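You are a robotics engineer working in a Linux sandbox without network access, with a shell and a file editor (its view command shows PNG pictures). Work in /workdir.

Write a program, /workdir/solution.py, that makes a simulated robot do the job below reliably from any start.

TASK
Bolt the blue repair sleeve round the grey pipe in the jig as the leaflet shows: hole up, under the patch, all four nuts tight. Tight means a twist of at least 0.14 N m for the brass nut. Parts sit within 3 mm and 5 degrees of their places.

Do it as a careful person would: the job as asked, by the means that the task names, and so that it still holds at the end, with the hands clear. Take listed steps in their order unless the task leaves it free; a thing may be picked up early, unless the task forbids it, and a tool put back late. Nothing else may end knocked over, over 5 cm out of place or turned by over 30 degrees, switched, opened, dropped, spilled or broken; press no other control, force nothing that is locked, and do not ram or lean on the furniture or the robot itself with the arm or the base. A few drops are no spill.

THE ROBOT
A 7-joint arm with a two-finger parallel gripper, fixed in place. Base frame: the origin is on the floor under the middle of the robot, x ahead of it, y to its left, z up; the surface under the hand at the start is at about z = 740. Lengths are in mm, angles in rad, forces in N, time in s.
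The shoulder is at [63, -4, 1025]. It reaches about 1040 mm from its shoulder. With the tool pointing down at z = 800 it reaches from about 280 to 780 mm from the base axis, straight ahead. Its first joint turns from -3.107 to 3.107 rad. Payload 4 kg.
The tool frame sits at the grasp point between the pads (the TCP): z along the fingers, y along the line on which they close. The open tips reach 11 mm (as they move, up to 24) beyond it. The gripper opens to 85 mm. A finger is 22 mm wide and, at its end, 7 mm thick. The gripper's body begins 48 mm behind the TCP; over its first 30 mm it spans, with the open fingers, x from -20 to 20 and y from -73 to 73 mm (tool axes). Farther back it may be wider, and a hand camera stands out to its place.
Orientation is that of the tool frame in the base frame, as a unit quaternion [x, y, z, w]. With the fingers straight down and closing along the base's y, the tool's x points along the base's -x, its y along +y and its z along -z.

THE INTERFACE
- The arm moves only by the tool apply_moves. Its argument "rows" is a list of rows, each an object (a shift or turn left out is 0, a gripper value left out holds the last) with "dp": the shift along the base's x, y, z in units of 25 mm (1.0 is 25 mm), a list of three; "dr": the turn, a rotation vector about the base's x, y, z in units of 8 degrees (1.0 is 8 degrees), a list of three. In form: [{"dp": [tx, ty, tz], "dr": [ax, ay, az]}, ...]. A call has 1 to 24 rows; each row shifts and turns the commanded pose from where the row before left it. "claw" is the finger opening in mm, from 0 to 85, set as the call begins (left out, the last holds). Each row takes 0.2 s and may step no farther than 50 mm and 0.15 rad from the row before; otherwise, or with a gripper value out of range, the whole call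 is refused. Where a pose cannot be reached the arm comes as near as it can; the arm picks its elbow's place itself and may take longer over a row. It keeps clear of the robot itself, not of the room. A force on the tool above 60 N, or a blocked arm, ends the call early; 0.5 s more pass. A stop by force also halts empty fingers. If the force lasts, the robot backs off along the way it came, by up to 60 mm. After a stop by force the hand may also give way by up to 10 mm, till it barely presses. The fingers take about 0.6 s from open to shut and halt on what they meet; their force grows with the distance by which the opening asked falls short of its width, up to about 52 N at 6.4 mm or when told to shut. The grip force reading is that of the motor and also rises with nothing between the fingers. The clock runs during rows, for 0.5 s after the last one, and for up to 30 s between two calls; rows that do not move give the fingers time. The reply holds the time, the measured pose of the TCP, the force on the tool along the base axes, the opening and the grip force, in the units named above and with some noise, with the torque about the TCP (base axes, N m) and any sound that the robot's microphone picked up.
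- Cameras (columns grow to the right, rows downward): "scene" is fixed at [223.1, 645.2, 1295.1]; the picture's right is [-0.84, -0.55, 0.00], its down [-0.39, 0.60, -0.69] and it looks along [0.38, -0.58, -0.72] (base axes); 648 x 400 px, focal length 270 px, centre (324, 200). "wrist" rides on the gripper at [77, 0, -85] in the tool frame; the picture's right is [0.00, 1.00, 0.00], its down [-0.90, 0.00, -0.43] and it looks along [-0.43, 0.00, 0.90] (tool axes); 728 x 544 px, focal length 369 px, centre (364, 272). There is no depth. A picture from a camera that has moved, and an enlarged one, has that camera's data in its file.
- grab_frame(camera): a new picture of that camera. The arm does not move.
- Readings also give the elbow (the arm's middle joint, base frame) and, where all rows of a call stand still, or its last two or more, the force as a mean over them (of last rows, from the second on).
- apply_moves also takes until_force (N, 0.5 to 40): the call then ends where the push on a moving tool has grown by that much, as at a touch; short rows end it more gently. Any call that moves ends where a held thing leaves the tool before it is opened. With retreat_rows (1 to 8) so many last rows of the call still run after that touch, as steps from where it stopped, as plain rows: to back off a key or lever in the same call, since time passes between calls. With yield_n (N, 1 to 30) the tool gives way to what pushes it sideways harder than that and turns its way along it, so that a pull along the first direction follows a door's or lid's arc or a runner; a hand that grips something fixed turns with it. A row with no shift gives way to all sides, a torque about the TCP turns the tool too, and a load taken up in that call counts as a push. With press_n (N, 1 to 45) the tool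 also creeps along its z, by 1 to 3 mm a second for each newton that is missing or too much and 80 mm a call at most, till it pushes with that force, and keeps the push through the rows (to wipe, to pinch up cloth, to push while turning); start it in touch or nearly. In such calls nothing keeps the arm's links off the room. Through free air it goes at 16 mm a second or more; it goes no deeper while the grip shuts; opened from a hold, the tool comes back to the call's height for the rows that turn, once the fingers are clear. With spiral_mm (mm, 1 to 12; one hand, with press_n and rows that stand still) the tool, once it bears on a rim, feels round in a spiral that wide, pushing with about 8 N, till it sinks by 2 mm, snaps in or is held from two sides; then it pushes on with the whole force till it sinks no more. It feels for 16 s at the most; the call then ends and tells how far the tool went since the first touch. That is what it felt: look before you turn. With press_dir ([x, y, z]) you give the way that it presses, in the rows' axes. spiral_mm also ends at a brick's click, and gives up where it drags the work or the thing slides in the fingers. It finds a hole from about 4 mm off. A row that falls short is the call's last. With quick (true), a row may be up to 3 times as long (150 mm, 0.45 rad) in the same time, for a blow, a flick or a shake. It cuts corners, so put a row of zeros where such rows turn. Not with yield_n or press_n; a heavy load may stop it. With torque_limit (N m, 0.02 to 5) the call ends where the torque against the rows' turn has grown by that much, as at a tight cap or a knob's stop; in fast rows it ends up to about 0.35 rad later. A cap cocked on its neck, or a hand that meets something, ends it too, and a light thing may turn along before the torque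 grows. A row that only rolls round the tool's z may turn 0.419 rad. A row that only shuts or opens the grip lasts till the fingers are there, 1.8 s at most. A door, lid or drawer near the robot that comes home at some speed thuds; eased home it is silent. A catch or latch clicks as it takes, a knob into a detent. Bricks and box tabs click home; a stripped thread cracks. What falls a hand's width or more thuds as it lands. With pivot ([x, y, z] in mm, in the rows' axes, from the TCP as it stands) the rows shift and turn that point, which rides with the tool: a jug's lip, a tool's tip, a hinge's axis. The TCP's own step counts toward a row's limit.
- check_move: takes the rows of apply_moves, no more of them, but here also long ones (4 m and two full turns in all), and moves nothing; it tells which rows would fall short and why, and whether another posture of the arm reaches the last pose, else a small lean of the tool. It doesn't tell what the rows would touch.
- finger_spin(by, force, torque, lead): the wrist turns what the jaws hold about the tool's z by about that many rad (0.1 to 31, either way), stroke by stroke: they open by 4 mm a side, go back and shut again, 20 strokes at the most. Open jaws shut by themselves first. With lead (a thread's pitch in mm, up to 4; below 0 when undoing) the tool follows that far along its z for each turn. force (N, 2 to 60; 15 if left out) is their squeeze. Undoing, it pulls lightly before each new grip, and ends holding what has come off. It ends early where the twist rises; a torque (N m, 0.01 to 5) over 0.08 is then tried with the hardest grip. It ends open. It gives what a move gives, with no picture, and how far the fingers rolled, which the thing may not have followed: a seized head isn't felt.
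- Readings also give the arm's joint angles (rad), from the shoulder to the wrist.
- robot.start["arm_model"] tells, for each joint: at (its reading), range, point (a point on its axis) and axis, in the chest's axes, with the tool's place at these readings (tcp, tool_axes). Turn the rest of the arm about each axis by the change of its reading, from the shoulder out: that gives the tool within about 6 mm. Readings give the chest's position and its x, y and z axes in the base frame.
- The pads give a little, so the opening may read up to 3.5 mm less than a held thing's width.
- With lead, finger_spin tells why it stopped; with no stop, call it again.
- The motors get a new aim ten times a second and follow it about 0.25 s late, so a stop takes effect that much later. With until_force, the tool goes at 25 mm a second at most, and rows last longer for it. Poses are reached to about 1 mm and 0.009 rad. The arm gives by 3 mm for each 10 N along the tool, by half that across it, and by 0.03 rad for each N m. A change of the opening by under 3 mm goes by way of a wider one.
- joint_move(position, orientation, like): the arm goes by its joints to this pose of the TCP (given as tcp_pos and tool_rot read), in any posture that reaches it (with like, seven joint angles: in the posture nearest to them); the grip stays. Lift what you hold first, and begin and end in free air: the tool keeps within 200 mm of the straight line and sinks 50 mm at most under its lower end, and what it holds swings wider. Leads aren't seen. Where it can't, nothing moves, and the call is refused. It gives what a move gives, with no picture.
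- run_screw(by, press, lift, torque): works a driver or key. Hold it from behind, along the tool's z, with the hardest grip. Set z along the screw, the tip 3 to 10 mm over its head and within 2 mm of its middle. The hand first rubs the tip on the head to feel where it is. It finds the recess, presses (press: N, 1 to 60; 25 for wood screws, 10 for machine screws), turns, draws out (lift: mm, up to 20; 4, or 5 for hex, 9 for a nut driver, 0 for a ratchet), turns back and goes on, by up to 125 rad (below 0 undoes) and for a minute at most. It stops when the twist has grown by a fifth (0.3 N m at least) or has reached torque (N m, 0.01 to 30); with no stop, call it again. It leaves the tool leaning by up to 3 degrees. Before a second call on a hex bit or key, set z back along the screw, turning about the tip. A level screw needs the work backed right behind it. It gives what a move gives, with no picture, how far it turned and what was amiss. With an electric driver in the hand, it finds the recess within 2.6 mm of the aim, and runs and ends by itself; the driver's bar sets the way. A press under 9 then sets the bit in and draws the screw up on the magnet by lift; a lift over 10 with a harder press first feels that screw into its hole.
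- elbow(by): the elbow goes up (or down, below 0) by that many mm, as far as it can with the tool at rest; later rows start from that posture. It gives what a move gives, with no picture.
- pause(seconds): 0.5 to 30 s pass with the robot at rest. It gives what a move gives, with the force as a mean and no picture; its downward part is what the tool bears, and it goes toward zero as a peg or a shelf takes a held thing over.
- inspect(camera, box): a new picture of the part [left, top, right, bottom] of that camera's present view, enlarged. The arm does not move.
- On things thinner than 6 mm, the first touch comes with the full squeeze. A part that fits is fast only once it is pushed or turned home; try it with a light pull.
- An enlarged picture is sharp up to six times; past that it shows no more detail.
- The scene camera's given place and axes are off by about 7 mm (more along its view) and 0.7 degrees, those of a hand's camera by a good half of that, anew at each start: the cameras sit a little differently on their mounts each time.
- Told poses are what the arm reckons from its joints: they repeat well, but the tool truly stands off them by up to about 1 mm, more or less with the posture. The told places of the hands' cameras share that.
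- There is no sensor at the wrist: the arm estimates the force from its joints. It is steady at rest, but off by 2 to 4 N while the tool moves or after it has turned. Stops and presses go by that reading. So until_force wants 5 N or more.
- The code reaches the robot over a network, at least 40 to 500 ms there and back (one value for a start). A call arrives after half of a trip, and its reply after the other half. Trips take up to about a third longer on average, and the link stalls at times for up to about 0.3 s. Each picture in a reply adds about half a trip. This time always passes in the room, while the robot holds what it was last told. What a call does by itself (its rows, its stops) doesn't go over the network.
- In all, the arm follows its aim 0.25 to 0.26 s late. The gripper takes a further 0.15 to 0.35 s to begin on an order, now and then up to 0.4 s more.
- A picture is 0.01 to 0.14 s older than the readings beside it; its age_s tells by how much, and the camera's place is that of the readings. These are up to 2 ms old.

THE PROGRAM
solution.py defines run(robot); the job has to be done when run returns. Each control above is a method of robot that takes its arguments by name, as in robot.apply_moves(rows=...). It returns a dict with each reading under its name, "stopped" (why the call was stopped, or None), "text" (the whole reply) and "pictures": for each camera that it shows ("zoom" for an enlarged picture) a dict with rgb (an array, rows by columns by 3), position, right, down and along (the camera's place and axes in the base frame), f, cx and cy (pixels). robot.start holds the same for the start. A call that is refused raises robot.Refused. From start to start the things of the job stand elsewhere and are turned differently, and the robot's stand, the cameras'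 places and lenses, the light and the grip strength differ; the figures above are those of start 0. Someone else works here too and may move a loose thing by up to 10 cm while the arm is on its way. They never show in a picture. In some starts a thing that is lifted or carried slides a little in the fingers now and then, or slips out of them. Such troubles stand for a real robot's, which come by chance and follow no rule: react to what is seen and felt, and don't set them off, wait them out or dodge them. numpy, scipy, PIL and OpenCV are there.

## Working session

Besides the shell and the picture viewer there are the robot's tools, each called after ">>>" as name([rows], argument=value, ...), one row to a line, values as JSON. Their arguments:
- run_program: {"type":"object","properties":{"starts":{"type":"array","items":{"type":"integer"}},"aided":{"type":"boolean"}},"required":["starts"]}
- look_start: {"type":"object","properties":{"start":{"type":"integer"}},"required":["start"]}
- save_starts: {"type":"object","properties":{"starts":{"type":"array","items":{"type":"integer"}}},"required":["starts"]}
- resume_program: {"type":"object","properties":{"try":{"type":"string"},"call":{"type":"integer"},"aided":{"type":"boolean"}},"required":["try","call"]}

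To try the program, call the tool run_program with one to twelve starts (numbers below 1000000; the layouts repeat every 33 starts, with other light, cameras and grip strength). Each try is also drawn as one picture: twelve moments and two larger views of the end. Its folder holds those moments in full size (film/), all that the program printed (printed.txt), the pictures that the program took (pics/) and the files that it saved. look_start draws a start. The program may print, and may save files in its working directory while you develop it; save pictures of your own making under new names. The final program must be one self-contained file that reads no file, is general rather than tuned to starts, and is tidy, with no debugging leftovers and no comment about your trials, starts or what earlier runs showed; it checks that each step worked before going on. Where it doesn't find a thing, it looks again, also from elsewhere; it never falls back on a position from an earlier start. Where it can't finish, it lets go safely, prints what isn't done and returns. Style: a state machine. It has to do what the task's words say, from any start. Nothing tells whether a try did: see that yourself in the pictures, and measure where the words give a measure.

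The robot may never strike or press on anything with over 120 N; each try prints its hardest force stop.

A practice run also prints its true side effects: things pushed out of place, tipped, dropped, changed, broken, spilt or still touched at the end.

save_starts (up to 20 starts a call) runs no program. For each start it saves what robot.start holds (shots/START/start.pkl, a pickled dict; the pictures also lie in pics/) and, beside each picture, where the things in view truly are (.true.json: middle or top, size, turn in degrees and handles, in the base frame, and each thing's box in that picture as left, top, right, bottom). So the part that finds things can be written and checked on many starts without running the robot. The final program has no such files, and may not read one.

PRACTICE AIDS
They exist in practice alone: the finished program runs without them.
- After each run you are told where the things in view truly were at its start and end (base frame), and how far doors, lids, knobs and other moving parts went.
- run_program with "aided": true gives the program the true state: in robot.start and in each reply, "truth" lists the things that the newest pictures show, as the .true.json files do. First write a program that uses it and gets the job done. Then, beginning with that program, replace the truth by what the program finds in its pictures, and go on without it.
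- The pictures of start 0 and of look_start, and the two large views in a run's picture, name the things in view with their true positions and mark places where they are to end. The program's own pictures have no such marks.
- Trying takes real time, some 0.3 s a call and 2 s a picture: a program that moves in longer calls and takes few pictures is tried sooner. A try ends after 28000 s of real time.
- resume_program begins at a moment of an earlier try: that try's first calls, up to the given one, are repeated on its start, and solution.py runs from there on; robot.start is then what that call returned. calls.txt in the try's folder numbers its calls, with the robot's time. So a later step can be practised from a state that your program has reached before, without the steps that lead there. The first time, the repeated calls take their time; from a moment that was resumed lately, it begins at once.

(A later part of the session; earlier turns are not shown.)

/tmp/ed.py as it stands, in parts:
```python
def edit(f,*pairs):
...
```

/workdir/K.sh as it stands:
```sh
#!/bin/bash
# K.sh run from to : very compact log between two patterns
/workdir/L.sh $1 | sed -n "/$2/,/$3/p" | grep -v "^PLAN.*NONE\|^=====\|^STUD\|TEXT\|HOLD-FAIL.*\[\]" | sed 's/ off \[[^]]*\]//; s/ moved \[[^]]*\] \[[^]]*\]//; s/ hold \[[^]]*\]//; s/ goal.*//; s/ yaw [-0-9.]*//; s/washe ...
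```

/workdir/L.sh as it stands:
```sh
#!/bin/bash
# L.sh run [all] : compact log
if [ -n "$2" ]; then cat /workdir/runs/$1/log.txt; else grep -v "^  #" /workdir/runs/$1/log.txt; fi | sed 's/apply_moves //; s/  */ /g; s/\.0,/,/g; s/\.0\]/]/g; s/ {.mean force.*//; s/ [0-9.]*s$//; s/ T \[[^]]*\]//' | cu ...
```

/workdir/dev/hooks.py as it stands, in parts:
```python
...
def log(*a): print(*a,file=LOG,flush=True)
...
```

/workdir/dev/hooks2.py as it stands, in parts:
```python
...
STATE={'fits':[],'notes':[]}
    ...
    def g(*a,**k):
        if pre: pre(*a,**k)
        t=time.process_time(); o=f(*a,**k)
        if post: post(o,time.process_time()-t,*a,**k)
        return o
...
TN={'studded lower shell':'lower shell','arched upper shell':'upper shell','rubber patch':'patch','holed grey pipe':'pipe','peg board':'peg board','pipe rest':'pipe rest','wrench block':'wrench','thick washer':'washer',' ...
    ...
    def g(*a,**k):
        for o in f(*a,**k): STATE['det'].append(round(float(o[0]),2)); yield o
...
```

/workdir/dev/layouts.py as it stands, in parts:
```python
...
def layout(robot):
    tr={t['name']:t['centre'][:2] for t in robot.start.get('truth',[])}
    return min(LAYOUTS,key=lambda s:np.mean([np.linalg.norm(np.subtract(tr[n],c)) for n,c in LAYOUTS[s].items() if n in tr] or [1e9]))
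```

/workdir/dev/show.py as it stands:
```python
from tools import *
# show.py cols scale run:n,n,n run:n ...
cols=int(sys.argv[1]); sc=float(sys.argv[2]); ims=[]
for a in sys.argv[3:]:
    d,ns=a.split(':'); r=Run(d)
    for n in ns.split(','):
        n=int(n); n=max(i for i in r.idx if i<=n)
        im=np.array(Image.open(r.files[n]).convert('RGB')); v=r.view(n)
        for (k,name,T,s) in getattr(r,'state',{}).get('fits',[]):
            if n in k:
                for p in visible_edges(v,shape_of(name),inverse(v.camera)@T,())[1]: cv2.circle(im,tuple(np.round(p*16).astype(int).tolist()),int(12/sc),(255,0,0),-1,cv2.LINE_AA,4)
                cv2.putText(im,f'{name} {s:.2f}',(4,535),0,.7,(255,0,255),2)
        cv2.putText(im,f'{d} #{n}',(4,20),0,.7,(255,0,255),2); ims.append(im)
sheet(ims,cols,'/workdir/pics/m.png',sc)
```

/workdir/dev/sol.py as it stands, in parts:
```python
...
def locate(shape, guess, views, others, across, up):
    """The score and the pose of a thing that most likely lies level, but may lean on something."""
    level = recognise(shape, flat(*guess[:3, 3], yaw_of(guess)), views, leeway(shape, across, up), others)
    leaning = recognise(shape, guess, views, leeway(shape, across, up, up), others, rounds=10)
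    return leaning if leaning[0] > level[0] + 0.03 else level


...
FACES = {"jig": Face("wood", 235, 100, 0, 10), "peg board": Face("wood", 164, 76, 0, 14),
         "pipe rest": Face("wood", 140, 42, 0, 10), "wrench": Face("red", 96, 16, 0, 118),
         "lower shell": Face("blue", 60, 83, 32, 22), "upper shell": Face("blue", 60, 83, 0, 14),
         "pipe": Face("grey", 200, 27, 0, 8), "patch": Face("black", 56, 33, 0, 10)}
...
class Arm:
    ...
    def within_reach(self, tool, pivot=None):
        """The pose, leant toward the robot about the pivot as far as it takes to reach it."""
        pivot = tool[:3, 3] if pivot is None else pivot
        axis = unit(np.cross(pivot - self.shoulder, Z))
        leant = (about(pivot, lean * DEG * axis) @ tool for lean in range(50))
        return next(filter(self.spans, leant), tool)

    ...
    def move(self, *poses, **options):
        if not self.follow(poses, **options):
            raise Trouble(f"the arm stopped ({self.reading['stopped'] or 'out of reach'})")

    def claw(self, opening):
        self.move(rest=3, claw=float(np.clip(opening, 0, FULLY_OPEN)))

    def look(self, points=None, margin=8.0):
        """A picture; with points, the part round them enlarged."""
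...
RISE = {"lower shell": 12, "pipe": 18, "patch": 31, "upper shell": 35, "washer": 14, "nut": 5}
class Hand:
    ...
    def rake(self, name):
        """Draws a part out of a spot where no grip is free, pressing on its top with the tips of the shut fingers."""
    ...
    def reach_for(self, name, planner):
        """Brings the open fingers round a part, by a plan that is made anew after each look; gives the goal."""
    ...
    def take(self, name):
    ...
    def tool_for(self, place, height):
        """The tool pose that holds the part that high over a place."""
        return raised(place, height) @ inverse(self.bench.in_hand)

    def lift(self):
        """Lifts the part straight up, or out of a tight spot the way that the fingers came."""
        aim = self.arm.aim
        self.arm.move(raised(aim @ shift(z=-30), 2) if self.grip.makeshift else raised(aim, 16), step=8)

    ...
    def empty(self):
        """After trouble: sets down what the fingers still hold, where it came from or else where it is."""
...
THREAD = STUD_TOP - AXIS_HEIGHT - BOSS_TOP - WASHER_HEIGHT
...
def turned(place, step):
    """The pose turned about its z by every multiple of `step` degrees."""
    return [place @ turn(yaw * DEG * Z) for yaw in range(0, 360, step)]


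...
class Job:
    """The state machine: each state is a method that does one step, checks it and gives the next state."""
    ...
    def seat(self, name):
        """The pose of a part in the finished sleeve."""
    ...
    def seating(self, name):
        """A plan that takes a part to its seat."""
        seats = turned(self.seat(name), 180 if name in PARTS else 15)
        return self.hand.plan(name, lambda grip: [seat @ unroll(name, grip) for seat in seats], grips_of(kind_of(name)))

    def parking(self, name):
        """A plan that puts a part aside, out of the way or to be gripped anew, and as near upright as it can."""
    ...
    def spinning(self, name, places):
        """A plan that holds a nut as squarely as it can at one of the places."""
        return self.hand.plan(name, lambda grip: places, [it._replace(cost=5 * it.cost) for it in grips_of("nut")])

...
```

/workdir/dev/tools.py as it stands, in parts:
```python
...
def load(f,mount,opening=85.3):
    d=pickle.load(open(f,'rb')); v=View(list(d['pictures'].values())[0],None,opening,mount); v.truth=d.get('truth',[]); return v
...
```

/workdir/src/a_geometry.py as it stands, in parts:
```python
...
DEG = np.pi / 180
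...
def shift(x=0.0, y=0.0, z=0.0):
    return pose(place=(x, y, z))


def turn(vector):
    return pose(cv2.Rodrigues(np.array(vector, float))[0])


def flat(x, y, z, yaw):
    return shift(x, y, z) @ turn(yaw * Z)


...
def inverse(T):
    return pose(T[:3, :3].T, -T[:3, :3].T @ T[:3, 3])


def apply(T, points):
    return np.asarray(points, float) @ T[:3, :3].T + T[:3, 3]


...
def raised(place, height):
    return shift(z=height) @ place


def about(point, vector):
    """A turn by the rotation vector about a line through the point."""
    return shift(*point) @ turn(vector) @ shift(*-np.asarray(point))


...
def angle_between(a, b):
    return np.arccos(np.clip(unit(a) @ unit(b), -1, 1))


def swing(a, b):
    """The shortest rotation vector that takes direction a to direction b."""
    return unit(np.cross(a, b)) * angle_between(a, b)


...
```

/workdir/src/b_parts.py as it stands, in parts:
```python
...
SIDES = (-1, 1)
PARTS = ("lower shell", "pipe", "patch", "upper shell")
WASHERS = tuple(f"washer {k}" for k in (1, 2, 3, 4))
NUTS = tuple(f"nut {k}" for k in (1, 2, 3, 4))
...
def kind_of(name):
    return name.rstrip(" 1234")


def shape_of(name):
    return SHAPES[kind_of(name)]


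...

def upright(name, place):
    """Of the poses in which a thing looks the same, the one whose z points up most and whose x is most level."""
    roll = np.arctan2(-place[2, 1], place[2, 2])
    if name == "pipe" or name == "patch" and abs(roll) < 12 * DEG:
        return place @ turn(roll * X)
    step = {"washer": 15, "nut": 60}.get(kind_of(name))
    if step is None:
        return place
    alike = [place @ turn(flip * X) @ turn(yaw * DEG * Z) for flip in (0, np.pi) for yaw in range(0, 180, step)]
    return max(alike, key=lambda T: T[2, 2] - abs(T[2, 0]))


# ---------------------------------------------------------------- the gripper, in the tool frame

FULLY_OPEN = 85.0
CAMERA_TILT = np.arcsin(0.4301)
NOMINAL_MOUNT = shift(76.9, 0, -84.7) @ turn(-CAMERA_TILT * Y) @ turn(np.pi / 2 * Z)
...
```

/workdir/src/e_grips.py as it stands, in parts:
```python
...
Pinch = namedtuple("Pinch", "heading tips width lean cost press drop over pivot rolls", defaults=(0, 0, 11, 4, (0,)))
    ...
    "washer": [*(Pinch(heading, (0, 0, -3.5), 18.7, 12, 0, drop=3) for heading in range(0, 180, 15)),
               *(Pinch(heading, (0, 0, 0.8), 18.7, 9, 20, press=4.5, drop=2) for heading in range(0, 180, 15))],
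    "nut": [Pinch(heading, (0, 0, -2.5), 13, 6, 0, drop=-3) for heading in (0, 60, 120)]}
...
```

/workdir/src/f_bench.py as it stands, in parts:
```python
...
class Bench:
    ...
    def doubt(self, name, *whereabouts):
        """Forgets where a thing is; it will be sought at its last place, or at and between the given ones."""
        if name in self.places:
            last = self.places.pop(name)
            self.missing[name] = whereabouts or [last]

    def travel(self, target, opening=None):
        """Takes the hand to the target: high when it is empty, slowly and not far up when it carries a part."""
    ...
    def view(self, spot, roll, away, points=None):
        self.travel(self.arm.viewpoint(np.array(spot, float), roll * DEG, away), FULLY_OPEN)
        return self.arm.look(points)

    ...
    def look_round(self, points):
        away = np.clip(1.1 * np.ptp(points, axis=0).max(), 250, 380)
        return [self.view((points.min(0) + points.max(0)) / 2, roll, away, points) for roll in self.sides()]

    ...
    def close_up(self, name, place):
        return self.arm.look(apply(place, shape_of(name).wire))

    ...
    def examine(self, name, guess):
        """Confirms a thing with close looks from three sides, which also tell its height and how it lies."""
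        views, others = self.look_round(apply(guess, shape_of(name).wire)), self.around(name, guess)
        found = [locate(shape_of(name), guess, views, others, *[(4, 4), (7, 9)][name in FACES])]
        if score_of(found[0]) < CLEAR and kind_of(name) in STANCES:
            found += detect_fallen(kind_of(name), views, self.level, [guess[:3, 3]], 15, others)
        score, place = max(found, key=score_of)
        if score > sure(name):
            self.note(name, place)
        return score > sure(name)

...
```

View /workdir/pics/m.png

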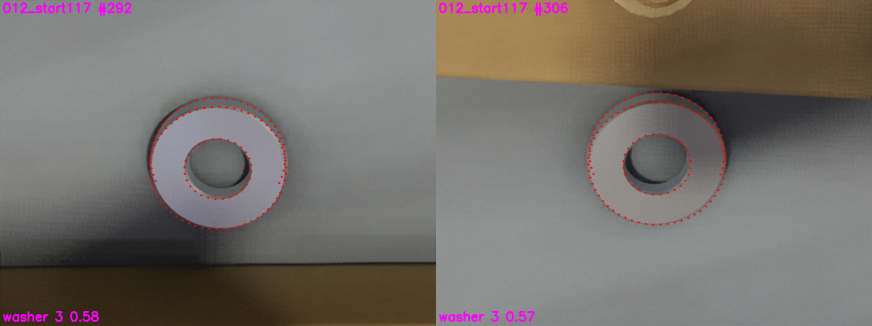

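```bash
cd /workdir && ./K.sh 012_start113 "PLAN lower shell" "PLAN pipe" | head -14; echo; ./K.sh 012_start113 "INJECT false peg" "SKIP" | grep -v "^PLAN\|EXAMINE.* - \|SCREWED" | head -75 | cut -c1-100
```

```text
PLAN lower shell 0.1s w 69 op 77 cost 14
CONFIRM lower shell + 0.51 [523 93 738] t0.0 T [524, 92, 766] -165 t0 d=1.4 #63
PLAN lower shell 0.1s w 69 op 77 cost 14
TROUBLE the lower shell does not sit well in the fingers
HOLD-FAIL lower shell [0.25 0.25] T [523, 93, 782] -166 t0 d=2.3 #68
EXAMINE lower shell + 0.49 [522 94 738] t0.3 T [523, 94, 766] -166 t0 d=1.0 #79
PLAN lower shell 0.1s w 69 op 77 cost 14
CONFIRM lower shell + 0.49 [521 94 738] t0.3 T [523, 94, 766] -166 t0 d=1.3 #81
PLAN lower shell 0.1s w 69 op 77 cost 14
HOLD lower shell [0.53 0.53] [522 95 754] t0.2 T [523, 94, 783] -165 t0 d=1.5 #86
HOLD lower shell [0.58 0.58] [653 281 776] t0.1 T [654, 281, 804] -90 t0 d=0.9 #88
HOLD lower shell [0.55 0.55] [654 281 748] t0.2 T [655, 281, 776] -90 t0 d=0.9 #91
CONFIRM lower shell + 0.60 [653 281 748] t0.0 T [655, 281, 776] -90 t0 d=1.2 #94
PLAN pipe 0.8s w 26 op 34 cost 0

INJECT false peg board
CONFIRM w1 - 0.05 [469 262 766] t0.0 T [523, 245, 767] -118 t0 d=56 #280
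DETECT peg board [0.46, 0.26, 0.13, 0.12] [514 273 738] t0.0 T [515, 272, 755] -118 t0 d=1.3
EXAMINE peg board + 0.61 [514 273 742] t0.0 T [515, 272, 755] -118 t0 d=1.7 #304
CONFIRM w1 + 0.53 [503 209 769] t0.0 T [505, 210, 767] -118 t0 d=1.1 #306
INJECT off-centre w1 (4, 0, 0)
TROUBLE the arm stopped (stopped in row 3: the held thing left the tool; the commanded pose is now t
EXAMINE peg board + 0.67 [514 273 742] t0.0 T [515, 273, 755] -118 t0 d=1.3 #319
CONFIRM w1 + 0.55 [502 212 769] t0.0 T [504, 211, 767] -121 t0 d=2.1 #321
TROUBLE the arm stopped (stopped in row 3: the held thing left the tool; the commanded pose is now t
EXAMINE peg board + 0.60 [515 275 742] t0.0 T [516, 274, 755] -117 t0 d=1.3 #333
CONFIRM w1 + 0.53 [505 211 769] t0.0 T [506, 212, 767] -124 t0 d=0.6 #335
HOLD w1 [0.58 0.59] [506 212 783] t1.7 T [507, 212, 784] -124 t1 d=1.0 #340
HOLD w1 [0.63 0.61] [623 299 822] t0.2 T [624, 299, 823] -128 t2 d=0.7 #343
HOLD w1 [0.63 0.63] [624 298 796] t0.2 T [625, 298, 796] -128 t2 d=1.0 #346
CONFIRM w1 + 0.59 [624 298 792] t0.4 T [625, 298, 793] -129 t0 d=1.3 #349
CONFIRM w2 + 0.52 [523 247 769] t0.0 T [524, 247, 767] -118 t0 d=0.7 #351
HOLD w2 [0.58 0.59] [523 247 784] t2.3 T [524, 247, 784] -124 t1 d=0.6 #356
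HOLD w2 [0.62 0.63] [684 265 822] t0.3 T [685, 265, 822] -129 t2 d=0.8 #359
HOLD w2 [0.6 0.6] [684 264 795] t0.1 T [685, 264, 795] -129 t3 d=0.8 #362
CONFIRM w2 + 0.58 [685 265 793] t2.0 T [686, 264, 793] -128 t0 d=1.5 #365
CONFIRM w3 + 0.50 [541 282 768] t0.0 T [542, 282, 767] -118 t0 d=0.7 #367
HOLD w3 [0.57 0.58] [540 282 784] t2.3 T [542, 282, 784] -118 t0 d=1.1 #372
HOLD w3 [0.61 0.6 ] [623 265 822] t0.3 T [625, 265, 822] -126 t3 d=1.1 #375
HOLD w3 [0.6 0.58] [624 264 795] t0.2 T [625, 264, 796] -126 t2 d=1.2 #378
CONFIRM w3 + 0.59 [624 264 792] t0.2 T [625, 264, 793] -127 t0 d=1.3 #381
CONFIRM w4 + 0.49 [559 317 769] t0.0 T [561, 318, 767] -117 t0 d=1.3 #383
TROUBLE the fingers did not close on the w4
EXAMINE peg board + 0.65 [514 275 742] t0.0 T [515, 274, 755] -117 t0 d=1.0 #395
EXAMINE w4 + 0.59 [559 319 766] t0.0 T [560, 318, 767] -125 t0 d=1.8 #403
CONFIRM w4 + 0.47 [559 319 766] t0.0 T [560, 318, 767] -125 t0 d=2.0 #405
HOLD w4 [0.44 0.44] [559 319 781] t0.1 T [560, 318, 783] -125 t1 d=1.6 #410
HOLD w4 [0.6 0.55] [685 297 824] t2.4 T [686, 297, 825] -135 t1 d=1.2 #413
HOLD w4 [0.59 0.59] [685 298 795] t0.3 T [686, 298, 796] -131 t2 d=1.1 #416
CONFIRM w4 + 0.59 [685 298 792] t0.1 T [686, 298, 793] -131 t0 d=1.0 #419
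CONFIRM n1 + 0.57 [469 229 772] t0.0 T [470, 229, 771] -117 t0 d=1.0 #421
INJECT off-centre n1 (3, 0, 0)
HOLD n1 [0.7 0.7] [468 229 786] t0.4 T [469, 229, 787] -117 t0 d=0.6 #427
HOLD n1 [0.74 0.74] [623 299 826] t0.2 T [624, 299, 827] -120 t1 d=0.4 #430
HOLD n1 [0.7 0.7] [624 298 806] t0.2 T [625, 298, 807] -120 t0 d=1.0 #433
CONFIRM n1 + 0.69 [624 298 806] t0.4 T [625, 298, 807] -120 t0 d=1.3 #436
CONFIRM n1 + 0.68 [624 299 806] t0.4 T [625, 298, 807] -120 t0 d=1.3 #438
CONFIRM n1 + 0.72 [623 298 803] t0.0 T [624, 298, 803] 0 t0 d=1.2 #442
CONFIRM n1 + 0.71 [622 298 799] t0.0 T [624, 298, 800] 179 t0 d=1.3 #445
CONFIRM n1 + 0.71 [623 298 799] t0.0 T [624, 297, 800] 63 t0 d=1.3 #448
CONFIRM n2 + 0.55 [488 265 772] t0.0 T [488, 265, 771] -117 t0 d=1.0 #451
INJECT off-centre n2 (-5, 0, 0)
HOLD n2 [0.6 0.57] [487 267 785] t0.7 T [488, 266, 786] -117 t1 d=1.2 #457
HOLD n2 [0.74 0.74] [685 265 827] t0.3 T [686, 264, 828] -120 t1 d=1.7 #460
HOLD n2 [0.69 0.69] [685 264 806] t0.3 T [686, 264, 807] -120 t0 d=1.1 #463
CONFIRM n2 + 0.68 [685 265 806] t0.2 T [686, 264, 807] -120 t0 d=1.4 #466
CONFIRM n2 + 0.66 [685 264 806] t0.2 T [686, 264, 807] -120 t0 d=1.1 #468
CONFIRM n2 + 0.72 [684 264 803] t0.0 T [686, 264, 804] 120 t0 d=1.2 #472
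CONFIRM n2 + 0.71 [684 263 800] t0.0 T [686, 263, 801] -51 t0 d=1.5 #475
CONFIRM n2 + 0.73 [685 264 798] t0.0 T [686, 263, 800] 62 t0 d=1.2 #478
CONFIRM n3 + 0.57 [506 302 772] t0.0 T [506, 300, 771] -117 t0 d=2.1 #481
INJECT off-centre n3 (0, 0, -3)
HOLD n3 [0.51 0.47] [505 301 786] t0.3 T [506, 300, 787] -118 t1 d=1.9 #487
TROUBLE the arm stopped (stopped in row 8: the held thing left the tool; the commanded pose is now t
DETECT n3 [0.36, 0.36, 0.31, 0.31] [608 269 754] t87 T [625, 297, 800] 63 t0 d=32
DETECT n3 [0.24, 0.23, 0.23, 0.22] NONE
DETECT n3 [0.28, 0.28, 0.27, 0.24] NONE
DETECT n3 [0.4, 0.4, 0.27, 0.27] [606 374 754] t77 T [524, 336, 771] -117 t0 d=90
DETECT n3 [0.55, 0.54, 0.36, 0.33] [634 210 755] t90 T [635, 209, 757] 129 t90 d=1.3
EXAMINE n3 + 0.59 [634 210 755] t89 T [635, 209, 757] 129 t90 d=1.3 #553
RAKE n3 [634 210 755] t89 #553
DETECT n3 [0.66, 0.63, 0.62, 0.55] [697 267 756] t21 T [686, 263, 800] 62 t0 d=12
DETECT n3 [0.25, 0.25, 0.25, 0.24] NONE
DETECT n3 [0.39, 0.37, 0.36, 0.35] [696 275 755] t103 T [686, 263, 800] 62 t0 d=16
DETECT n3 [0.25, 0.2, 0.2, 0.2] NONE
DETECT n3 [0.33, 0.32, 0.31, 0.3] [700 270 754] t96 T [686, 263, 800] 62 t0 d=16
DETECT n3 [0.38, 0.29, 0.28, 0.28] [518 354 740] t74 T [524, 336, 771] -117 t0 d=19
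DETECT n3 [0.23, 0.23, 0.22, 0.21] NONE
DETECT n3 [0.54, 0.51, 0.51, 0.37] [700 277 756] t93 T [686, 263, 800] 62 t0 d=20
DETECT n3 [0.3, 0.26, 0.26, 0.26] NONE
```

```bash
cd /workdir && ./L.sh 012_start113 1 | grep -E "^ #(6[5-8]|55[4-9]|48[89]) " | cut -c1-160; ./K.sh 012_start113 "RAKE" "SKIP" | head -9 | cut -c1-100; cd dev;  python3 show.py 3 0.55 012_start113:68,549,551,553,560,562
```

```text
 #65 {'rows': 10, 'until_force': 10} t 140.6 [506.1, 89.1, 780.8] F [-1.2, -0.5, -0.2] w 77.3 0.0 
 #66 {'rows': 3, 'claw': 61.0} t 142.3 [506, 89.4, 781.1] F [-1.3, -0.3, -0.5] w 68.3 40.6
 #67 {'rows': 3} t 143.5 [505.9, 88.8, 797.3] F [-1.2, -0.5, -3] w 68.3 39.7 
 #68 inspect [196, 158, 547, 421]
 #488 {'rows': 8} t 1158.5 [625.7, 264.5, 853.8] F [0.6, 0.8, 0.1] w 3.9 0.1 stopped in row 8: the held thing left the tool; the commanded pose is now the measu
 #489 {'rows': 6} t 1160.3 [625.8, 265.3, 908.9] F [-0.1, 1.2, 0.6] w 3.9 0.0 
 #554 {'rows': 9, 'claw': 0.0} t 1392.7 [619.5, 213.8, 841.1] F [-0.4, 1, 1.9] w 0.0 37.2 
 #555 {'rows': 12, 'until_force': 6} t 1395.9 [626.4, 210.9, 786.5] F [-0.1, -1.2, 2] w 0.0 36.1 stopped in row 12: the force on the tool changed by as much as 
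 #556 {'rows': 7} t 1397.8 [605.8, 216.8, 783.5] F [0, -1.9, -0.3] w 0.0 36.8 
 #557 {'rows': 6} t 1399.6 [598.4, 218.5, 838.6] F [0, -0.8, 0.4] w 0.0 37.3 
 #558 {'rows': 9, 'claw': 85.0} t 1401.9 [637.5, 204.2, 898.8] F [-0.5, -0.9, -0.9] w 85.1 0.0
 #559 inspect [242, 94, 506, 291]
RAKE n3 [634 210 755] t89 #553
DETECT n3 [0.66, 0.63, 0.62, 0.55] [697 267 756] t21 T [686, 263, 800] 62 t0 d=12
EXAMINE n3 - 0.23 [700 274 753] t101 T [686, 263, 800] 62 t0 d=18 #571
EXAMINE n3 - 0.23 [700 273 754] t100 T [686, 263, 800] 62 t0 d=17 #577
EXAMINE n3 - 0.30 [653 173 777] t102 #583
DETECT n3 [0.25, 0.25, 0.25, 0.24] NONE
DETECT n3 [0.39, 0.37, 0.36, 0.35] [696 275 755] t103 T [686, 263, 800] 62 t0 d=16
EXAMINE n3 - 0.28 [700 278 755] t102 T [686, 263, 800] 62 t0 d=21 #607
EXAMINE n3 - 0.27 [652 390 777] t83 #613
```

View /workdir/pics/m.png

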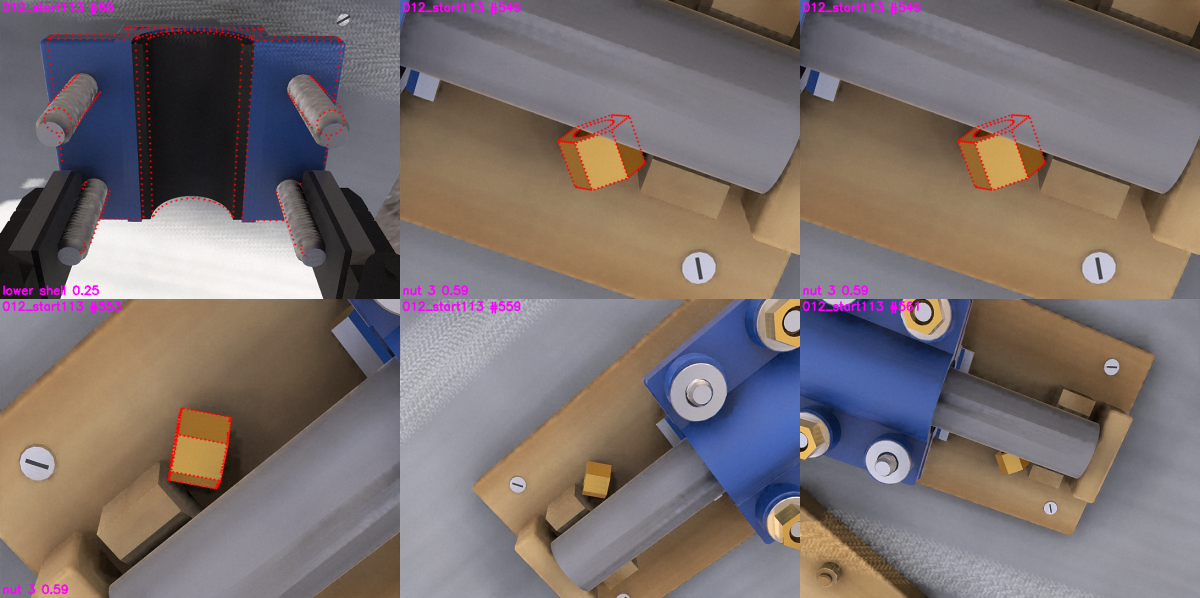

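```bash
cd /workdir
cat dev/tools.py; cat src/a_geometry.py | grep -n "^def \|^class \|    def " | tr '\n' ';' | sed 's/  */ /g'; python3 - <<'E'
import pickle
s,c=pickle.load(open('/workdir/runs/012_start113/calls.pkl','rb'))
print([t for t in c[558][2]['truth'] if 'nut' in t['name']][1])
E
```

```text
import sys,pickle,glob,time,json
sys.path.insert(0,'/workdir/dev')
from sol import *
np.set_printoptions(precision=2,suppress=True,linewidth=160)
NAMES={'studded lower shell':'lower shell','arched upper shell':'upper shell','rubber patch':'patch','holed grey pipe':'pipe','peg board':'peg board','pipe rest':'pipe rest','wrench block':'wrench','sleeve leaflet':'leaflet'}
def load(f,mount,opening=85.3):
    d=pickle.load(open(f,'rb')); v=View(list(d['pictures'].values())[0],None,opening,mount); v.truth=d.get('truth',[]); return v
def draw(v,items,others=(),label=None,col=(255,0,0)):
    im=np.ascontiguousarray(np.clip(v.rgb,0,255).astype(np.uint8))
    for sh,T in items:
        if T is None: continue
        for p in visible_edges(v,sh,inverse(v.camera)@T,others)[1]:
            cv2.circle(im,tuple(np.round(p*16).astype(int).tolist()),10,col,-1,cv2.LINE_AA,4)
    if label: cv2.putText(im,label,(4,16),0,.55,(255,0,255),2)
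    return im
def sheet(ims,cols,out,sc=1):
    ims=[cv2.resize(i,(int(728*sc),int(544*sc)),interpolation=cv2.INTER_AREA) for i in ims]
    while len(ims)%cols: ims.append(ims[0]*0)
    cv2.imwrite(out,np.vstack([np.hstack(ims[i:i+cols]) for i in range(0,len(ims),cols)])[...,::-1])
import os
from PIL import Image
class Run:
    """recorded run: views by my call index"""
    def __init__(s,d):
        s.d=d if d.startswith('/') else '/workdir/runs/'+d
        s.start,s.calls=pickle.load(open(s.d+'/calls.pkl','rb'))[:2]; s.mount=Mount()
        fs=sorted([f for f in glob.glob(s.d+'/pics/*.png') if not os.path.basename(f).startswith('000_')],key=lambda f:int(os.path.basename(f).split('_')[0]))
        s.idx=[i+1 for i,c in enumerate(s.calls) if c[2].get('pictures')]
        s.files=dict(zip(s.idx,fs[-len(s.idx):]))
        if os.path.exists(s.d+'/state.pkl'):
            s.state=pickle.load(open(s.d+'/state.pkl','rb')); s.mount.pose=s.state['mount']; s.mount.told=s.state.get('told',NOMINAL_MOUNT); s.mount.cast=s.state['cast'] if 'cast' in s.state else s.mount.cast
    def view(s,n):
        c=s.calls[n-1][2]; p=dict(list(c['pictures'].values())[0]); p['rgb']=np.array(Image.open(s.files[n]).convert('RGB'))
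        w=[x[2]['gripper_width'] for x in s.calls[:n] if 'gripper_width' in x[2]][-1]
        r=[x[2] for x in s.calls[:n] if 'tcp_pos' in x[2]][-1]; v=View(p,pose(Rotation.from_quat(r['tool_rot']).as_matrix(),r['tcp_pos']),float(np.clip(w,0,86)),s.mount); v.truth=c.get('truth',[]); v.n=n; return v
SHAPES['stud']=STUD
16:def unit(v):;21:def wrap(angle, period=2 * np.pi):;25:def pose(rotation=np.eye(3), place=(0, 0, 0)):;31:def shift(x=0.0, y=0.0, z=0.0):;35:def turn(vector):;39:def flat(x, y, z, yaw):;43:def nudge(six):;51:def inverse(T):;55:def apply(T, points):;59:def turn_between(A, B):;64:def raised(place, height):;68:def about(point, vector):;73:def yaw_of(T):;77:def angle_between(a, b):;81:def swing(a, b):;86:def distance(A, B):;90:def sideways(A, B):;96:class Shape:;99: def __init__(self, spacing=2.5):;107: def _add(self, points, tangents, weight):;112: def _steps(self, length, least):;116: def line(self, a, b, weight=1.0):;120: def arc(self, centre, axis, radius, start=0.0, end=2 * np.pi, weight=1.0):;125: def prism(self, outline, axis, low, high, weight=1.0):;142: def box(self, xs, ys, zs, weight=1.0):;145: def rod(self, centre, axis, low, high, radius, weight=1.0):;151: def outline(self, centre, axis, low, high, radius, weight=1.0, above=-np.inf):;157: def vault(self, height, inner, outer, half_length, start, end):;164: def seen_from(self, eye):;177: def sight(self, eye, points):;188: def gap(self, points):;193: def bounds(self):;197: def nearest(self, other, place, limit):;207:def sight(eye, points, things):;213:def lowest(things):;217:def clearance(movers, others, limit):;{'name': 'brass nut', 'centre': [686.0, 263.0, 800.0], 'size': [13.0, 15.0, 10.0], 'yaw': 62.0, 'tilt': 0, 'foot_top_z': [795.0, 805.0]}
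```

```bash
cd /workdir/dev && python3 - <<'E'
from ed import edit
edit('b_parts.py', ('def upright(name, place):','\n\n# ---------------------------------------------------------------- the gripper'),
'''def upright(name, place):
    """Of the poses in which a thing looks the same, the one whose z points up most and whose x is most level.

    The pictures do not show a slight tilt of a small part well, so that is taken away.
    """
    roll = np.arctan2(-place[2, 1], place[2, 2])
    if name == "pipe" or name == "patch" and abs(roll) < 12 * DEG:
        return place @ turn(roll * X)
    step = {"washer": 15, "nut": 60}.get(kind_of(name))
    if step is None:
        return place
    alike = [place @ turn(flip * X) @ turn(yaw * DEG * Z) for flip in (0, np.pi) for yaw in range(0, 180, step)]
    place = max(alike, key=lambda T: T[2, 2] - abs(T[2, 0]))
    tilt = min((swing(axis, Z) for axis in (place[:3, 2], place[:3, 1], -place[:3, 1])), key=np.linalg.norm)
    return about(place[:3, 3], tilt) @ place if np.linalg.norm(tilt) < 10 * DEG else place
''')
edit('f_bench.py', '''        found = [locate(shape_of(name), guess, views, others, *[(4, 4), (7, 9)][name in FACES])]
''','''        across, up = (7, 9) if name in PARTS else (7, 0.2) if name in FACES else (4, 4)
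        found = [locate(shape_of(name), guess, views, others, across, up)]
''')
edit('e_grips.py','''               *(Pinch(heading, (0, 0, 0.8), 18.7, 9, 20, press=4.5, drop=2) for heading in range(0, 180, 15))],''',
'''               *(Pinch(heading, (0, 0, 0.8), 18.7, lean, cost, press=4.5, drop=2, over=over)
                 for heading in range(0, 180, 15) for lean, cost, over in ((9, 20, 11), (0, 28, 6.5)))],''')
E
sed -n 77,86p ../src/a_geometry.py
cat > x6.py <<'E'

# dev: drop all small parts, picture them, try raking
def hole_up(s): return s.patch
Job.hole_up=hole_up
def small(s,views):
    T={}
    for v in views:
        for t in v.truth:
            if t['name'] in('thick washer','brass nut'): T[(t['name'],*t['centre'])]=t
    return list(T.values())
def washers(s):
    b,h,a=s.bench,s.hand,s.arm; rng=np.random.default_rng(layout(a.robot)); DATA=dict(drops=[],squares=[],close=[])
    for name in WASHERS+NUTS:
        try:
            top=raised(s.seat(name),THREAD*(name in NUTS))
            goal=h.reach_for(name,lambda: s.seating(name) if name in WASHERS else s.spinning(name,turned(top,15)))
            h.take(name); h.lift(); end=h.tool_for(goal,max(RISE[kind_of(name)],8)+16); f=rng.uniform(.55,1)
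            mid=end.copy(); mid[:2,3]=a.aim[:2,3]+f*(end-a.aim)[:2,3]; b.travel(a.within_reach(raised(mid,4)))
            a.claw(h.grip.width+6); DATA['drops'].append((name,h.origin,a.tool,end)); b.held=None; b.doubt(name); a.move(raised(a.aim,30),rest=3)
        except Trouble as e: h.empty()
    jig=b.places['jig']; allv=[]; DATA['places']=dict(b.places); DATA['level']=b.level
    for dx,dy in((-30,-65),(-30,65),(-160,65),(-160,-65)):
        sq=jig[:2,3]+[dx,dy]; vs=b.look_round(np.array([(*sq+k*75*w,b.level+10) for k in SIDES for w in np.eye(2)])); allv+=vs
        DATA['squares'].append((sq,[v.n for v in vs]))
    allv+=[a.look()]; T=DATA['truth']=small(s,allv); todo=[]
    for t in T:
        name=TN[t['name']]+' 1'; g=flat(*t['centre'],0)@shift(z=b.level-740); loc=apply(inverse(jig),g[:3,3])
        log('FELL',name,loc.round(0),t['tilt'])
        ok=b.examine(name,g); DATA['close'].append((t,STATE['recs'][0][1]))
        if ok: todo.append((name,b.places.pop(name)))
    pickle.dump(DATA,open('data.pkl','wb'))
    for name,place in todo:
        b.places[name]=place
        try:
            p=s.parking(name); log('PARKABLE',p is not None)
            v=b.close_up(name,place); h.rake(name); v=b.view(place[:3,3],0,250)
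            ts=[t for t in v.truth if TN.get(t['name'])==kind_of(name)]; new=[t for t in ts if all(np.linalg.norm(np.subtract(t['centre'],u['centre']))>1.5 for u in T)]
            log('RAKED',name,apply(inverse(jig),place[:3,3]).round(0),'tilt',round(angle_between(place[:3,2],Z)/DEG),'->',[((t['centre']-place[:3,3]).round(0),t['tilt']) for t in new]); T=T+new
        except Trouble as e: log('RAKED no',e); h.empty()
        b.places.pop(name,None)
Job.washers=washers
E
cd ..; ./build.sh dev/hooks.py dev/layouts.py dev/x6.py dev/hooks2.py
```

```text
def angle_between(a, b):
    return np.arccos(np.clip(unit(a) @ unit(b), -1, 1))


def swing(a, b):
    """The shortest rotation vector that takes direction a to direction b."""
    return unit(np.cross(a, b)) * angle_between(a, b)


def distance(A, B):
```

>>> run_program(starts=[132,133,134,138,141,144,146,148], aided=true)

```text
start 132: the program ran to its end; ended at 799 s after 360 calls; force stops 0; side effects: none; picture: runs/013_start132/film.png
truly, at the start (base frame, mm): studded lower shell middle [441.0, 131.0, 766.0], turned 142.0 degrees; holed grey pipe middle [416.0, 508.0, 753.0], turned 15.0 degrees; rubber patch middle [408.0, 389.0, 748.0], turned 34.0 degrees; arched upper shell middle [585.0, 101.0, 750.0], turned -78.0 degrees; thick washer middle [516.0, 374.0, 767.0], turned -82.0 degrees; thick washer middle [521.0, 334.0, 767.0], turned -82.0 degrees; thick washer middle [527.0, 294.0, 767.0], turned -82.0 degrees; thick washer middle [533.0, 255.0, 767.0], turned -82.0 degrees; brass nut middle [476.0, 368.0, 771.0], turned -82.0 degrees; brass nut middle [482.0, 328.0, 771.0], turned -82.0 degrees; brass nut middle [488.0, 289.0, 771.0], turned -82.0 degrees; brass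 nut middle [493.0, 249.0, 771.0], turned -82.0 degrees; purple drip tube middle [379.0, 550.0, 744.0]; peg board middle [505.0, 311.0, 755.0], turned -82.0 degrees; purple plug middle [466.0, 604.0, 747.0], turned -72.0 degrees; pipe rest middle [545.0, 512.0, 752.0], turned 21.0 degrees
truly, at the end (base frame, mm): studded lower shell middle [605.0, 279.0, 776.0], turned 90.0 degrees; holed grey pipe middle [605.0, 278.0, 772.0], turned -90.0 degrees; arched upper shell middle [605.0, 279.0, 782.0], turned -90.0 degrees; thick washer middle [579.0, 329.0, 751.0], turned -79.0 degrees; thick washer middle [584.0, 239.0, 756.0], turned -77.0 degrees; thick washer middle [454.0, 215.0, 741.0], turned -123.0 degrees; brass nut middle [673.0, 345.0, 746.0], turned -156.0 degrees; brass nut middle [514.0, 266.0, 764.0], turned 24.0 degrees; brass nut middle [571.0, 214.0, 755.0], turned 154.0 degrees; brass nut middle [496.0, 279.0, 763.0], turned -113.0 degrees; peg board middle [503.0, 312.0, 755.0], turned -82.0 degrees; sleeve leaflet middle [897.0, 311.0, 873.0], turned -91.0 degrees; pipe rest middle [545.0, 512.0, 752.0], turned 21.0 degrees; tee socket wrench middle [715.0, 88.0, 808.0], turned -81.0 degrees; wrench block middle [715.0, 88.0, 760.0], turned -81.0 degrees; purple plug middle [481.0, 558.0, 747.0], turned -72.0 degrees

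start 133: the program ran to its end; ended at 965 s after 477 calls; force stops 0; side effects: none; picture: runs/013_start133/film.png
truly, at the start (base frame, mm): studded lower shell middle [396.0, 80.0, 766.0], turned -40.0 degrees; holed grey pipe middle [455.0, 220.0, 753.0], turned 87.0 degrees; rubber patch middle [371.0, 385.0, 748.0], turned -68.0 degrees; arched upper shell middle [558.0, 60.0, 750.0], turned -180.0 degrees; thick washer middle [421.0, 288.0, 767.0], turned -112.0 degrees; thick washer middle [407.0, 251.0, 767.0], turned -112.0 degrees; thick washer middle [392.0, 214.0, 767.0], turned -112.0 degrees; thick washer middle [377.0, 177.0, 767.0], turned -112.0 degrees; brass nut middle [384.0, 303.0, 771.0], turned -112.0 degrees; brass nut middle [369.0, 266.0, 771.0], turned -112.0 degrees; brass nut middle [355.0, 229.0, 771.0], turned -112.0 degrees; brass nut middle [340.0, 192.0, 771.0], turned -112.0 degrees; peg board middle [381.0, 240.0, 755.0], turned -112.0 degrees; pipe rest middle [560.0, 430.0, 752.0], turned 0.0 degrees; purple plug middle [511.0, 490.0, 747.0], turned -90.0 degrees; purple drip tube middle [412.0, 514.0, 744.0]
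truly, at the end (base frame, mm): studded lower shell middle [555.0, 231.0, 776.0], turned -90.0 degrees; holed grey pipe middle [555.0, 232.0, 772.0], turned 90.0 degrees; arched upper shell middle [554.0, 231.0, 782.0], turned -90.0 degrees; thick washer middle [443.0, 212.0, 741.0], turned 152.0 degrees; thick washer middle [570.0, 219.0, 793.0], turned -121.0 degrees; thick washer middle [489.0, 234.0, 741.0], turned -107.0 degrees; brass nut middle [533.0, 291.0, 756.0], turned 32.0 degrees; brass nut middle [459.0, 201.0, 745.0], turned 8.0 degrees; brass nut middle [494.0, 258.0, 746.0], turned 158.0 degrees; brass nut middle [446.0, 232.0, 745.0], turned -119.0 degrees; peg board middle [381.0, 240.0, 755.0], turned -112.0 degrees; tee socket wrench middle [656.0, 80.0, 808.0], turned -74.0 degrees; pipe rest middle [560.0, 430.0, 752.0], turned 0.0 degrees; wrench block middle [656.0, 80.0, 760.0], turned -74.0 degrees; purple plug middle [511.0, 490.0, 747.0], turned -90.0 degrees; purple drip tube middle [412.0, 514.0, 744.0]
pipe: the pipe has left the fingers
recover: the arm stopped (stopped in row 3: the held thing left the tool; the commanded pose is now the measured one)
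pipe: the arm stopped (stopped in row 8: the held thing left the tool; the commanded pose is now the measured one)
upper_shell: the upper shell has left the fingers
recover: the arm stopped (stopped in row 3: the held thing left the tool; the commanded pose is now the measured one)

start 134: the program ran to its end; ended at 668 s after 339 calls; force stops 0; side effects: none; picture: runs/013_start134/film.png
truly, at the start (base frame, mm): studded lower shell middle [522.0, 57.0, 766.0], turned -116.0 degrees; holed grey pipe middle [495.0, 439.0, 757.0], turned -114.0 degrees; rubber patch middle [422.0, 370.0, 748.0], turned -111.0 degrees; arched upper shell middle [650.0, 59.0, 750.0], turned -88.0 degrees; thick washer middle [553.0, 269.0, 767.0], turned -106.0 degrees; thick washer middle [542.0, 230.0, 767.0], turned -106.0 degrees; thick washer middle [531.0, 192.0, 767.0], turned -106.0 degrees; thick washer middle [520.0, 153.0, 767.0], turned -106.0 degrees; brass nut middle [514.0, 280.0, 771.0], turned -106.0 degrees; brass nut middle [503.0, 241.0, 771.0], turned -106.0 degrees; brass nut middle [493.0, 202.0, 771.0], turned -106.0 degrees; brass nut middle [482.0, 164.0, 771.0], turned -106.0 degrees; purple drip tube middle [487.0, 513.0, 744.0]; peg board middle [517.0, 216.0, 755.0], turned -106.0 degrees
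truly, at the end (base frame, mm): studded lower shell middle [655.0, 230.0, 776.0], turned -90.0 degrees; holed grey pipe middle [655.0, 229.0, 772.0], turned -90.0 degrees; arched upper shell middle [656.0, 230.0, 782.0], turned -90.0 degrees; thick washer middle [637.0, 294.0, 759.0], turned -103.0 degrees; thick washer middle [567.0, 197.0, 743.0], turned 141.0 degrees; thick washer middle [564.0, 184.0, 741.0], turned 53.0 degrees; thick washer middle [585.0, 199.0, 741.0], turned -58.0 degrees; brass nut middle [586.0, 278.0, 745.0], turned -7.0 degrees; brass nut middle [632.0, 162.0, 755.0], turned -155.0 degrees; brass nut middle [673.0, 218.0, 796.0], turned 80.0 degrees; brass nut middle [581.0, 223.0, 745.0], turned -136.0 degrees; peg board middle [524.0, 229.0, 755.0], turned -100.0 degrees; pipe rest middle [636.0, 431.0, 752.0], turned 1.0 degrees; tee socket wrench middle [742.0, 21.0, 808.0], turned -94.0 degrees; wrench block middle [742.0, 21.0, 760.0], turned -94.0 degrees; purple plug middle [587.0, 491.0, 747.0], turned -89.0 degrees

start 138: the program ran to its end; ended at 675 s after 360 calls; force stops 0; side effects: none; picture: runs/013_start138/film.png
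truly, at the start (base frame, mm): studded lower shell middle [472.0, 133.0, 766.0], turned -123.0 degrees; holed grey pipe middle [730.0, 343.0, 753.0], turned -78.0 degrees; rubber patch middle [499.0, 457.0, 748.0], turned 77.0 degrees; arched upper shell middle [616.0, 90.0, 750.0], turned 49.0 degrees; thick washer middle [498.0, 373.0, 767.0], turned -72.0 degrees; thick washer middle [510.0, 335.0, 767.0], turned -72.0 degrees; thick washer middle [522.0, 297.0, 767.0], turned -72.0 degrees; thick washer middle [534.0, 258.0, 767.0], turned -72.0 degrees; brass nut middle [460.0, 361.0, 771.0], turned -72.0 degrees; brass nut middle [472.0, 323.0, 771.0], turned -72.0 degrees; brass nut middle [484.0, 284.0, 771.0], turned -72.0 degrees; brass nut middle [496.0, 246.0, 771.0], turned -72.0 degrees; peg board middle [497.0, 310.0, 755.0], turned -72.0 degrees
truly, at the end (base frame, mm): studded lower shell middle [655.0, 280.0, 776.0], turned -90.0 degrees; holed grey pipe middle [655.0, 278.0, 772.0], turned -90.0 degrees; rubber patch middle [656.0, 280.0, 780.0], turned 90.0 degrees; arched upper shell middle [656.0, 280.0, 782.0], turned 90.0 degrees; thick washer middle [625.0, 390.0, 757.0], turned -24.0 degrees; thick washer middle [579.0, 306.0, 741.0], turned -89.0 degrees; thick washer middle [616.0, 280.0, 781.0], turned 45.0 degrees; thick washer middle [560.0, 335.0, 741.0], turned -138.0 degrees; brass nut middle [612.0, 384.0, 756.0], turned -143.0 degrees; brass nut middle [570.0, 292.0, 745.0], turned -78.0 degrees; brass nut middle [631.0, 278.0, 786.0], turned 51.0 degrees; brass nut middle [625.0, 297.0, 807.0], turned -76.0 degrees; pipe rest middle [660.0, 480.0, 752.0], turned 0.0 degrees; peg board middle [497.0, 310.0, 755.0], turned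 -72.0 degrees; purple plug middle [611.0, 540.0, 747.0], turned -90.0 degrees; purple plug middle [611.0, 588.0, 747.0], turned -90.0 degrees
patch: the fingers did not close on the patch

start 141: the program ran to its end; ended at 825 s after 343 calls; force stops 0; side effects: none; picture: runs/013_start141/film.png
truly, at the start (base frame, mm): studded lower shell middle [385.0, 134.0, 766.0], turned -150.0 degrees; holed grey pipe middle [662.0, 466.0, 753.0], turned -103.0 degrees; rubber patch middle [378.0, 512.0, 748.0], turned -81.0 degrees; arched upper shell middle [532.0, 138.0, 750.0], turned -77.0 degrees; thick washer middle [460.0, 374.0, 767.0], turned -117.0 degrees; thick washer middle [441.0, 338.0, 767.0], turned -117.0 degrees; thick washer middle [423.0, 303.0, 767.0], turned -117.0 degrees; thick washer middle [405.0, 267.0, 767.0], turned -117.0 degrees; brass nut middle [424.0, 392.0, 771.0], turned -117.0 degrees; brass nut middle [406.0, 357.0, 771.0], turned -117.0 degrees; brass nut middle [387.0, 321.0, 771.0], turned -117.0 degrees; brass nut middle [369.0, 286.0, 771.0], turned -117.0 degrees; peg board middle [414.0, 330.0, 755.0], turned -117.0 degrees; purple drip tube middle [412.0, 614.0, 744.0]; tee socket wrench middle [647.0, 177.0, 808.0], turned -70.0 degrees; pipe rest middle [568.0, 527.0, 752.0], turned 6.0 degrees
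truly, at the end (base frame, mm): studded lower shell middle [555.0, 330.0, 776.0], turned -90.0 degrees; holed grey pipe middle [555.0, 330.0, 772.0], turned -90.0 degrees; arched upper shell middle [555.0, 330.0, 782.0], turned -90.0 degrees; thick washer middle [476.0, 271.0, 741.0], turned 36.0 degrees; thick washer middle [449.0, 292.0, 741.0], turned -109.0 degrees; brass nut middle [488.0, 304.0, 746.0], turned -147.0 degrees; brass nut middle [626.0, 267.0, 745.0], turned 171.0 degrees; brass nut middle [485.0, 321.0, 745.0], turned -121.0 degrees; peg board middle [414.0, 330.0, 755.0], turned -117.0 degrees; tee socket wrench middle [647.0, 177.0, 808.0], turned -70.0 degrees; pipe rest middle [568.0, 527.0, 752.0], turned 6.0 degrees; wrench block middle [647.0, 177.0, 760.0], turned -70.0 degrees; purple plug middle [511.0, 590.0, 747.0], turned -90.0 degrees; purple drip tube middle [412.0, 614.0, 744.0]; purple plug middle [511.0, 638.0, 747.0], turned -90.0 degrees; sleeve leaflet middle [833.0, 323.0, 873.0], turned -87.0 degrees

start 144: the program ran to its end; ended at 667 s after 334 calls; force stops 0; side effects: none; picture: runs/013_start144/film.png
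truly, at the start (base frame, mm): studded lower shell middle [534.0, 130.0, 766.0], turned 1.0 degrees; holed grey pipe middle [516.0, 480.0, 753.0], turned 178.0 degrees; rubber patch middle [508.0, 544.0, 748.0], turned 72.0 degrees; arched upper shell middle [646.0, 141.0, 750.0], turned -91.0 degrees; thick washer middle [496.0, 373.0, 767.0], turned -96.0 degrees; thick washer middle [492.0, 333.0, 767.0], turned -96.0 degrees; thick washer middle [488.0, 293.0, 767.0], turned -96.0 degrees; thick washer middle [484.0, 254.0, 767.0], turned -96.0 degrees; brass nut middle [456.0, 377.0, 771.0], turned -96.0 degrees; brass nut middle [452.0, 337.0, 771.0], turned -96.0 degrees; brass nut middle [448.0, 297.0, 771.0], turned -96.0 degrees; brass nut middle [444.0, 258.0, 771.0], turned -96.0 degrees; peg board middle [470.0, 315.0, 755.0], turned -96.0 degrees
truly, at the end (base frame, mm):

start 146: the program ran to its end; ended at 735 s after 352 calls; force stops 0; side effects: none; picture: runs/013_start146/film.png
truly, at the start (base frame, mm): studded lower shell middle [524.0, 92.0, 766.0], turned -165.0 degrees; holed grey pipe middle [595.0, 431.0, 753.0], turned 171.0 degrees; rubber patch middle [432.0, 421.0, 748.0], turned 138.0 degrees; arched upper shell middle [633.0, 72.0, 750.0], turned -95.0 degrees; thick washer middle [560.0, 316.0, 767.0], turned -118.0 degrees; thick washer middle [542.0, 281.0, 767.0], turned -118.0 degrees; thick washer middle [523.0, 245.0, 767.0], turned -118.0 degrees; thick washer middle [505.0, 210.0, 767.0], turned -118.0 degrees; brass nut middle [525.0, 335.0, 771.0], turned -118.0 degrees; brass nut middle [506.0, 299.0, 771.0], turned -118.0 degrees; brass nut middle [488.0, 264.0, 771.0],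 turned -118.0 degrees; brass nut middle [469.0, 229.0, 771.0], turned -118.0 degrees; peg board middle [515.0, 272.0, 755.0], turned -118.0 degrees; tee socket wrench middle [740.0, 86.0, 808.0], turned -104.0 degrees; wrench block middle [740.0, 86.0, 760.0], turned -104.0 degrees
truly, at the end (base frame, mm): studded lower shell middle [655.0, 280.0, 776.0], turned -90.0 degrees; holed grey pipe middle [655.0, 280.0, 772.0], turned 90.0 degrees; arched upper shell middle [654.0, 279.0, 782.0], turned -90.0 degrees; thick washer middle [740.0, 325.0, 749.0], turned -177.0 degrees; thick washer middle [590.0, 278.0, 743.0], turned -92.0 degrees; thick washer middle [614.0, 222.0, 751.0], turned -63.0 degrees; thick washer middle [583.0, 267.0, 741.0], turned -135.0 degrees; brass nut middle [670.0, 305.0, 792.0], turned -132.0 degrees; brass nut middle [596.0, 283.0, 750.0], turned -107.0 degrees; brass nut middle [621.0, 199.0, 757.0], turned -98.0 degrees; brass nut middle [597.0, 297.0, 747.0], turned 64.0 degrees; tee socket wrench middle [740.0, 86.0, 808.0], turned -104.0 degrees; peg board middle [514.0, 247.0, 755.0], turned -123.0 degrees; pipe rest middle [631.0, 467.0, 752.0], turned -14.0 degrees; sleeve leaflet middle [914.0, 240.0, 873.0], turned -97.0 degrees; wrench block middle [740.0, 86.0, 760.0], turned -104.0 degrees

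start 148: the program ran to its end; ended at 723 s after 350 calls; force stops 0; side effects: none; picture: runs/013_start148/film.png
truly, at the start (base frame, mm): studded lower shell middle [495.0, 145.0, 766.0], turned -22.0 degrees; holed grey pipe middle [512.0, 514.0, 757.0], turned -87.0 degrees; rubber patch middle [475.0, 457.0, 748.0], turned 136.0 degrees; arched upper shell middle [641.0, 123.0, 750.0], turned -106.0 degrees; thick washer middle [512.0, 369.0, 767.0], turned -96.0 degrees; thick washer middle [508.0, 329.0, 767.0], turned -96.0 degrees; thick washer middle [504.0, 289.0, 767.0], turned -96.0 degrees; thick washer middle [500.0, 249.0, 767.0], turned -96.0 degrees; brass nut middle [473.0, 373.0, 771.0], turned -96.0 degrees; brass nut middle [469.0, 333.0, 771.0], turned -96.0 degrees; brass nut middle [464.0, 293.0, 771.0], turned -96.0 degrees; brass nut middle [460.0, 253.0, 771.0], turned -96.0 degrees; peg board middle [486.0, 311.0, 755.0], turned -96.0 degrees
truly, at the end (base frame, mm): studded lower shell middle [654.0, 331.0, 776.0], turned -90.0 degrees; holed grey pipe middle [655.0, 331.0, 772.0], turned -90.0 degrees; arched upper shell middle [655.0, 332.0, 782.0], turned -90.0 degrees; thick washer middle [627.0, 399.0, 751.0], turned -146.0 degrees; thick washer middle [589.0, 306.0, 741.0], turned -92.0 degrees; thick washer middle [628.0, 289.0, 755.0], turned -91.0 degrees; thick washer middle [581.0, 336.0, 741.0], turned -116.0 degrees; brass nut middle [634.0, 386.0, 756.0], turned -164.0 degrees; brass nut middle [547.0, 315.0, 747.0], turned -106.0 degrees; brass nut middle [568.0, 294.0, 745.0], turned -120.0 degrees; brass nut middle [574.0, 338.0, 749.0], turned -60.0 degrees; pipe rest middle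 [660.0, 530.0, 752.0], turned 0.0 degrees; peg board middle [486.0, 311.0, 755.0], turned -96.0 degrees; tee socket wrench middle [760.0, 204.0, 808.0], turned -90.0 degrees; purple plug middle [611.0, 590.0, 747.0], turned -90.0 degrees; wrench block middle [760.0, 204.0, 760.0], turned -90.0 degrees
```

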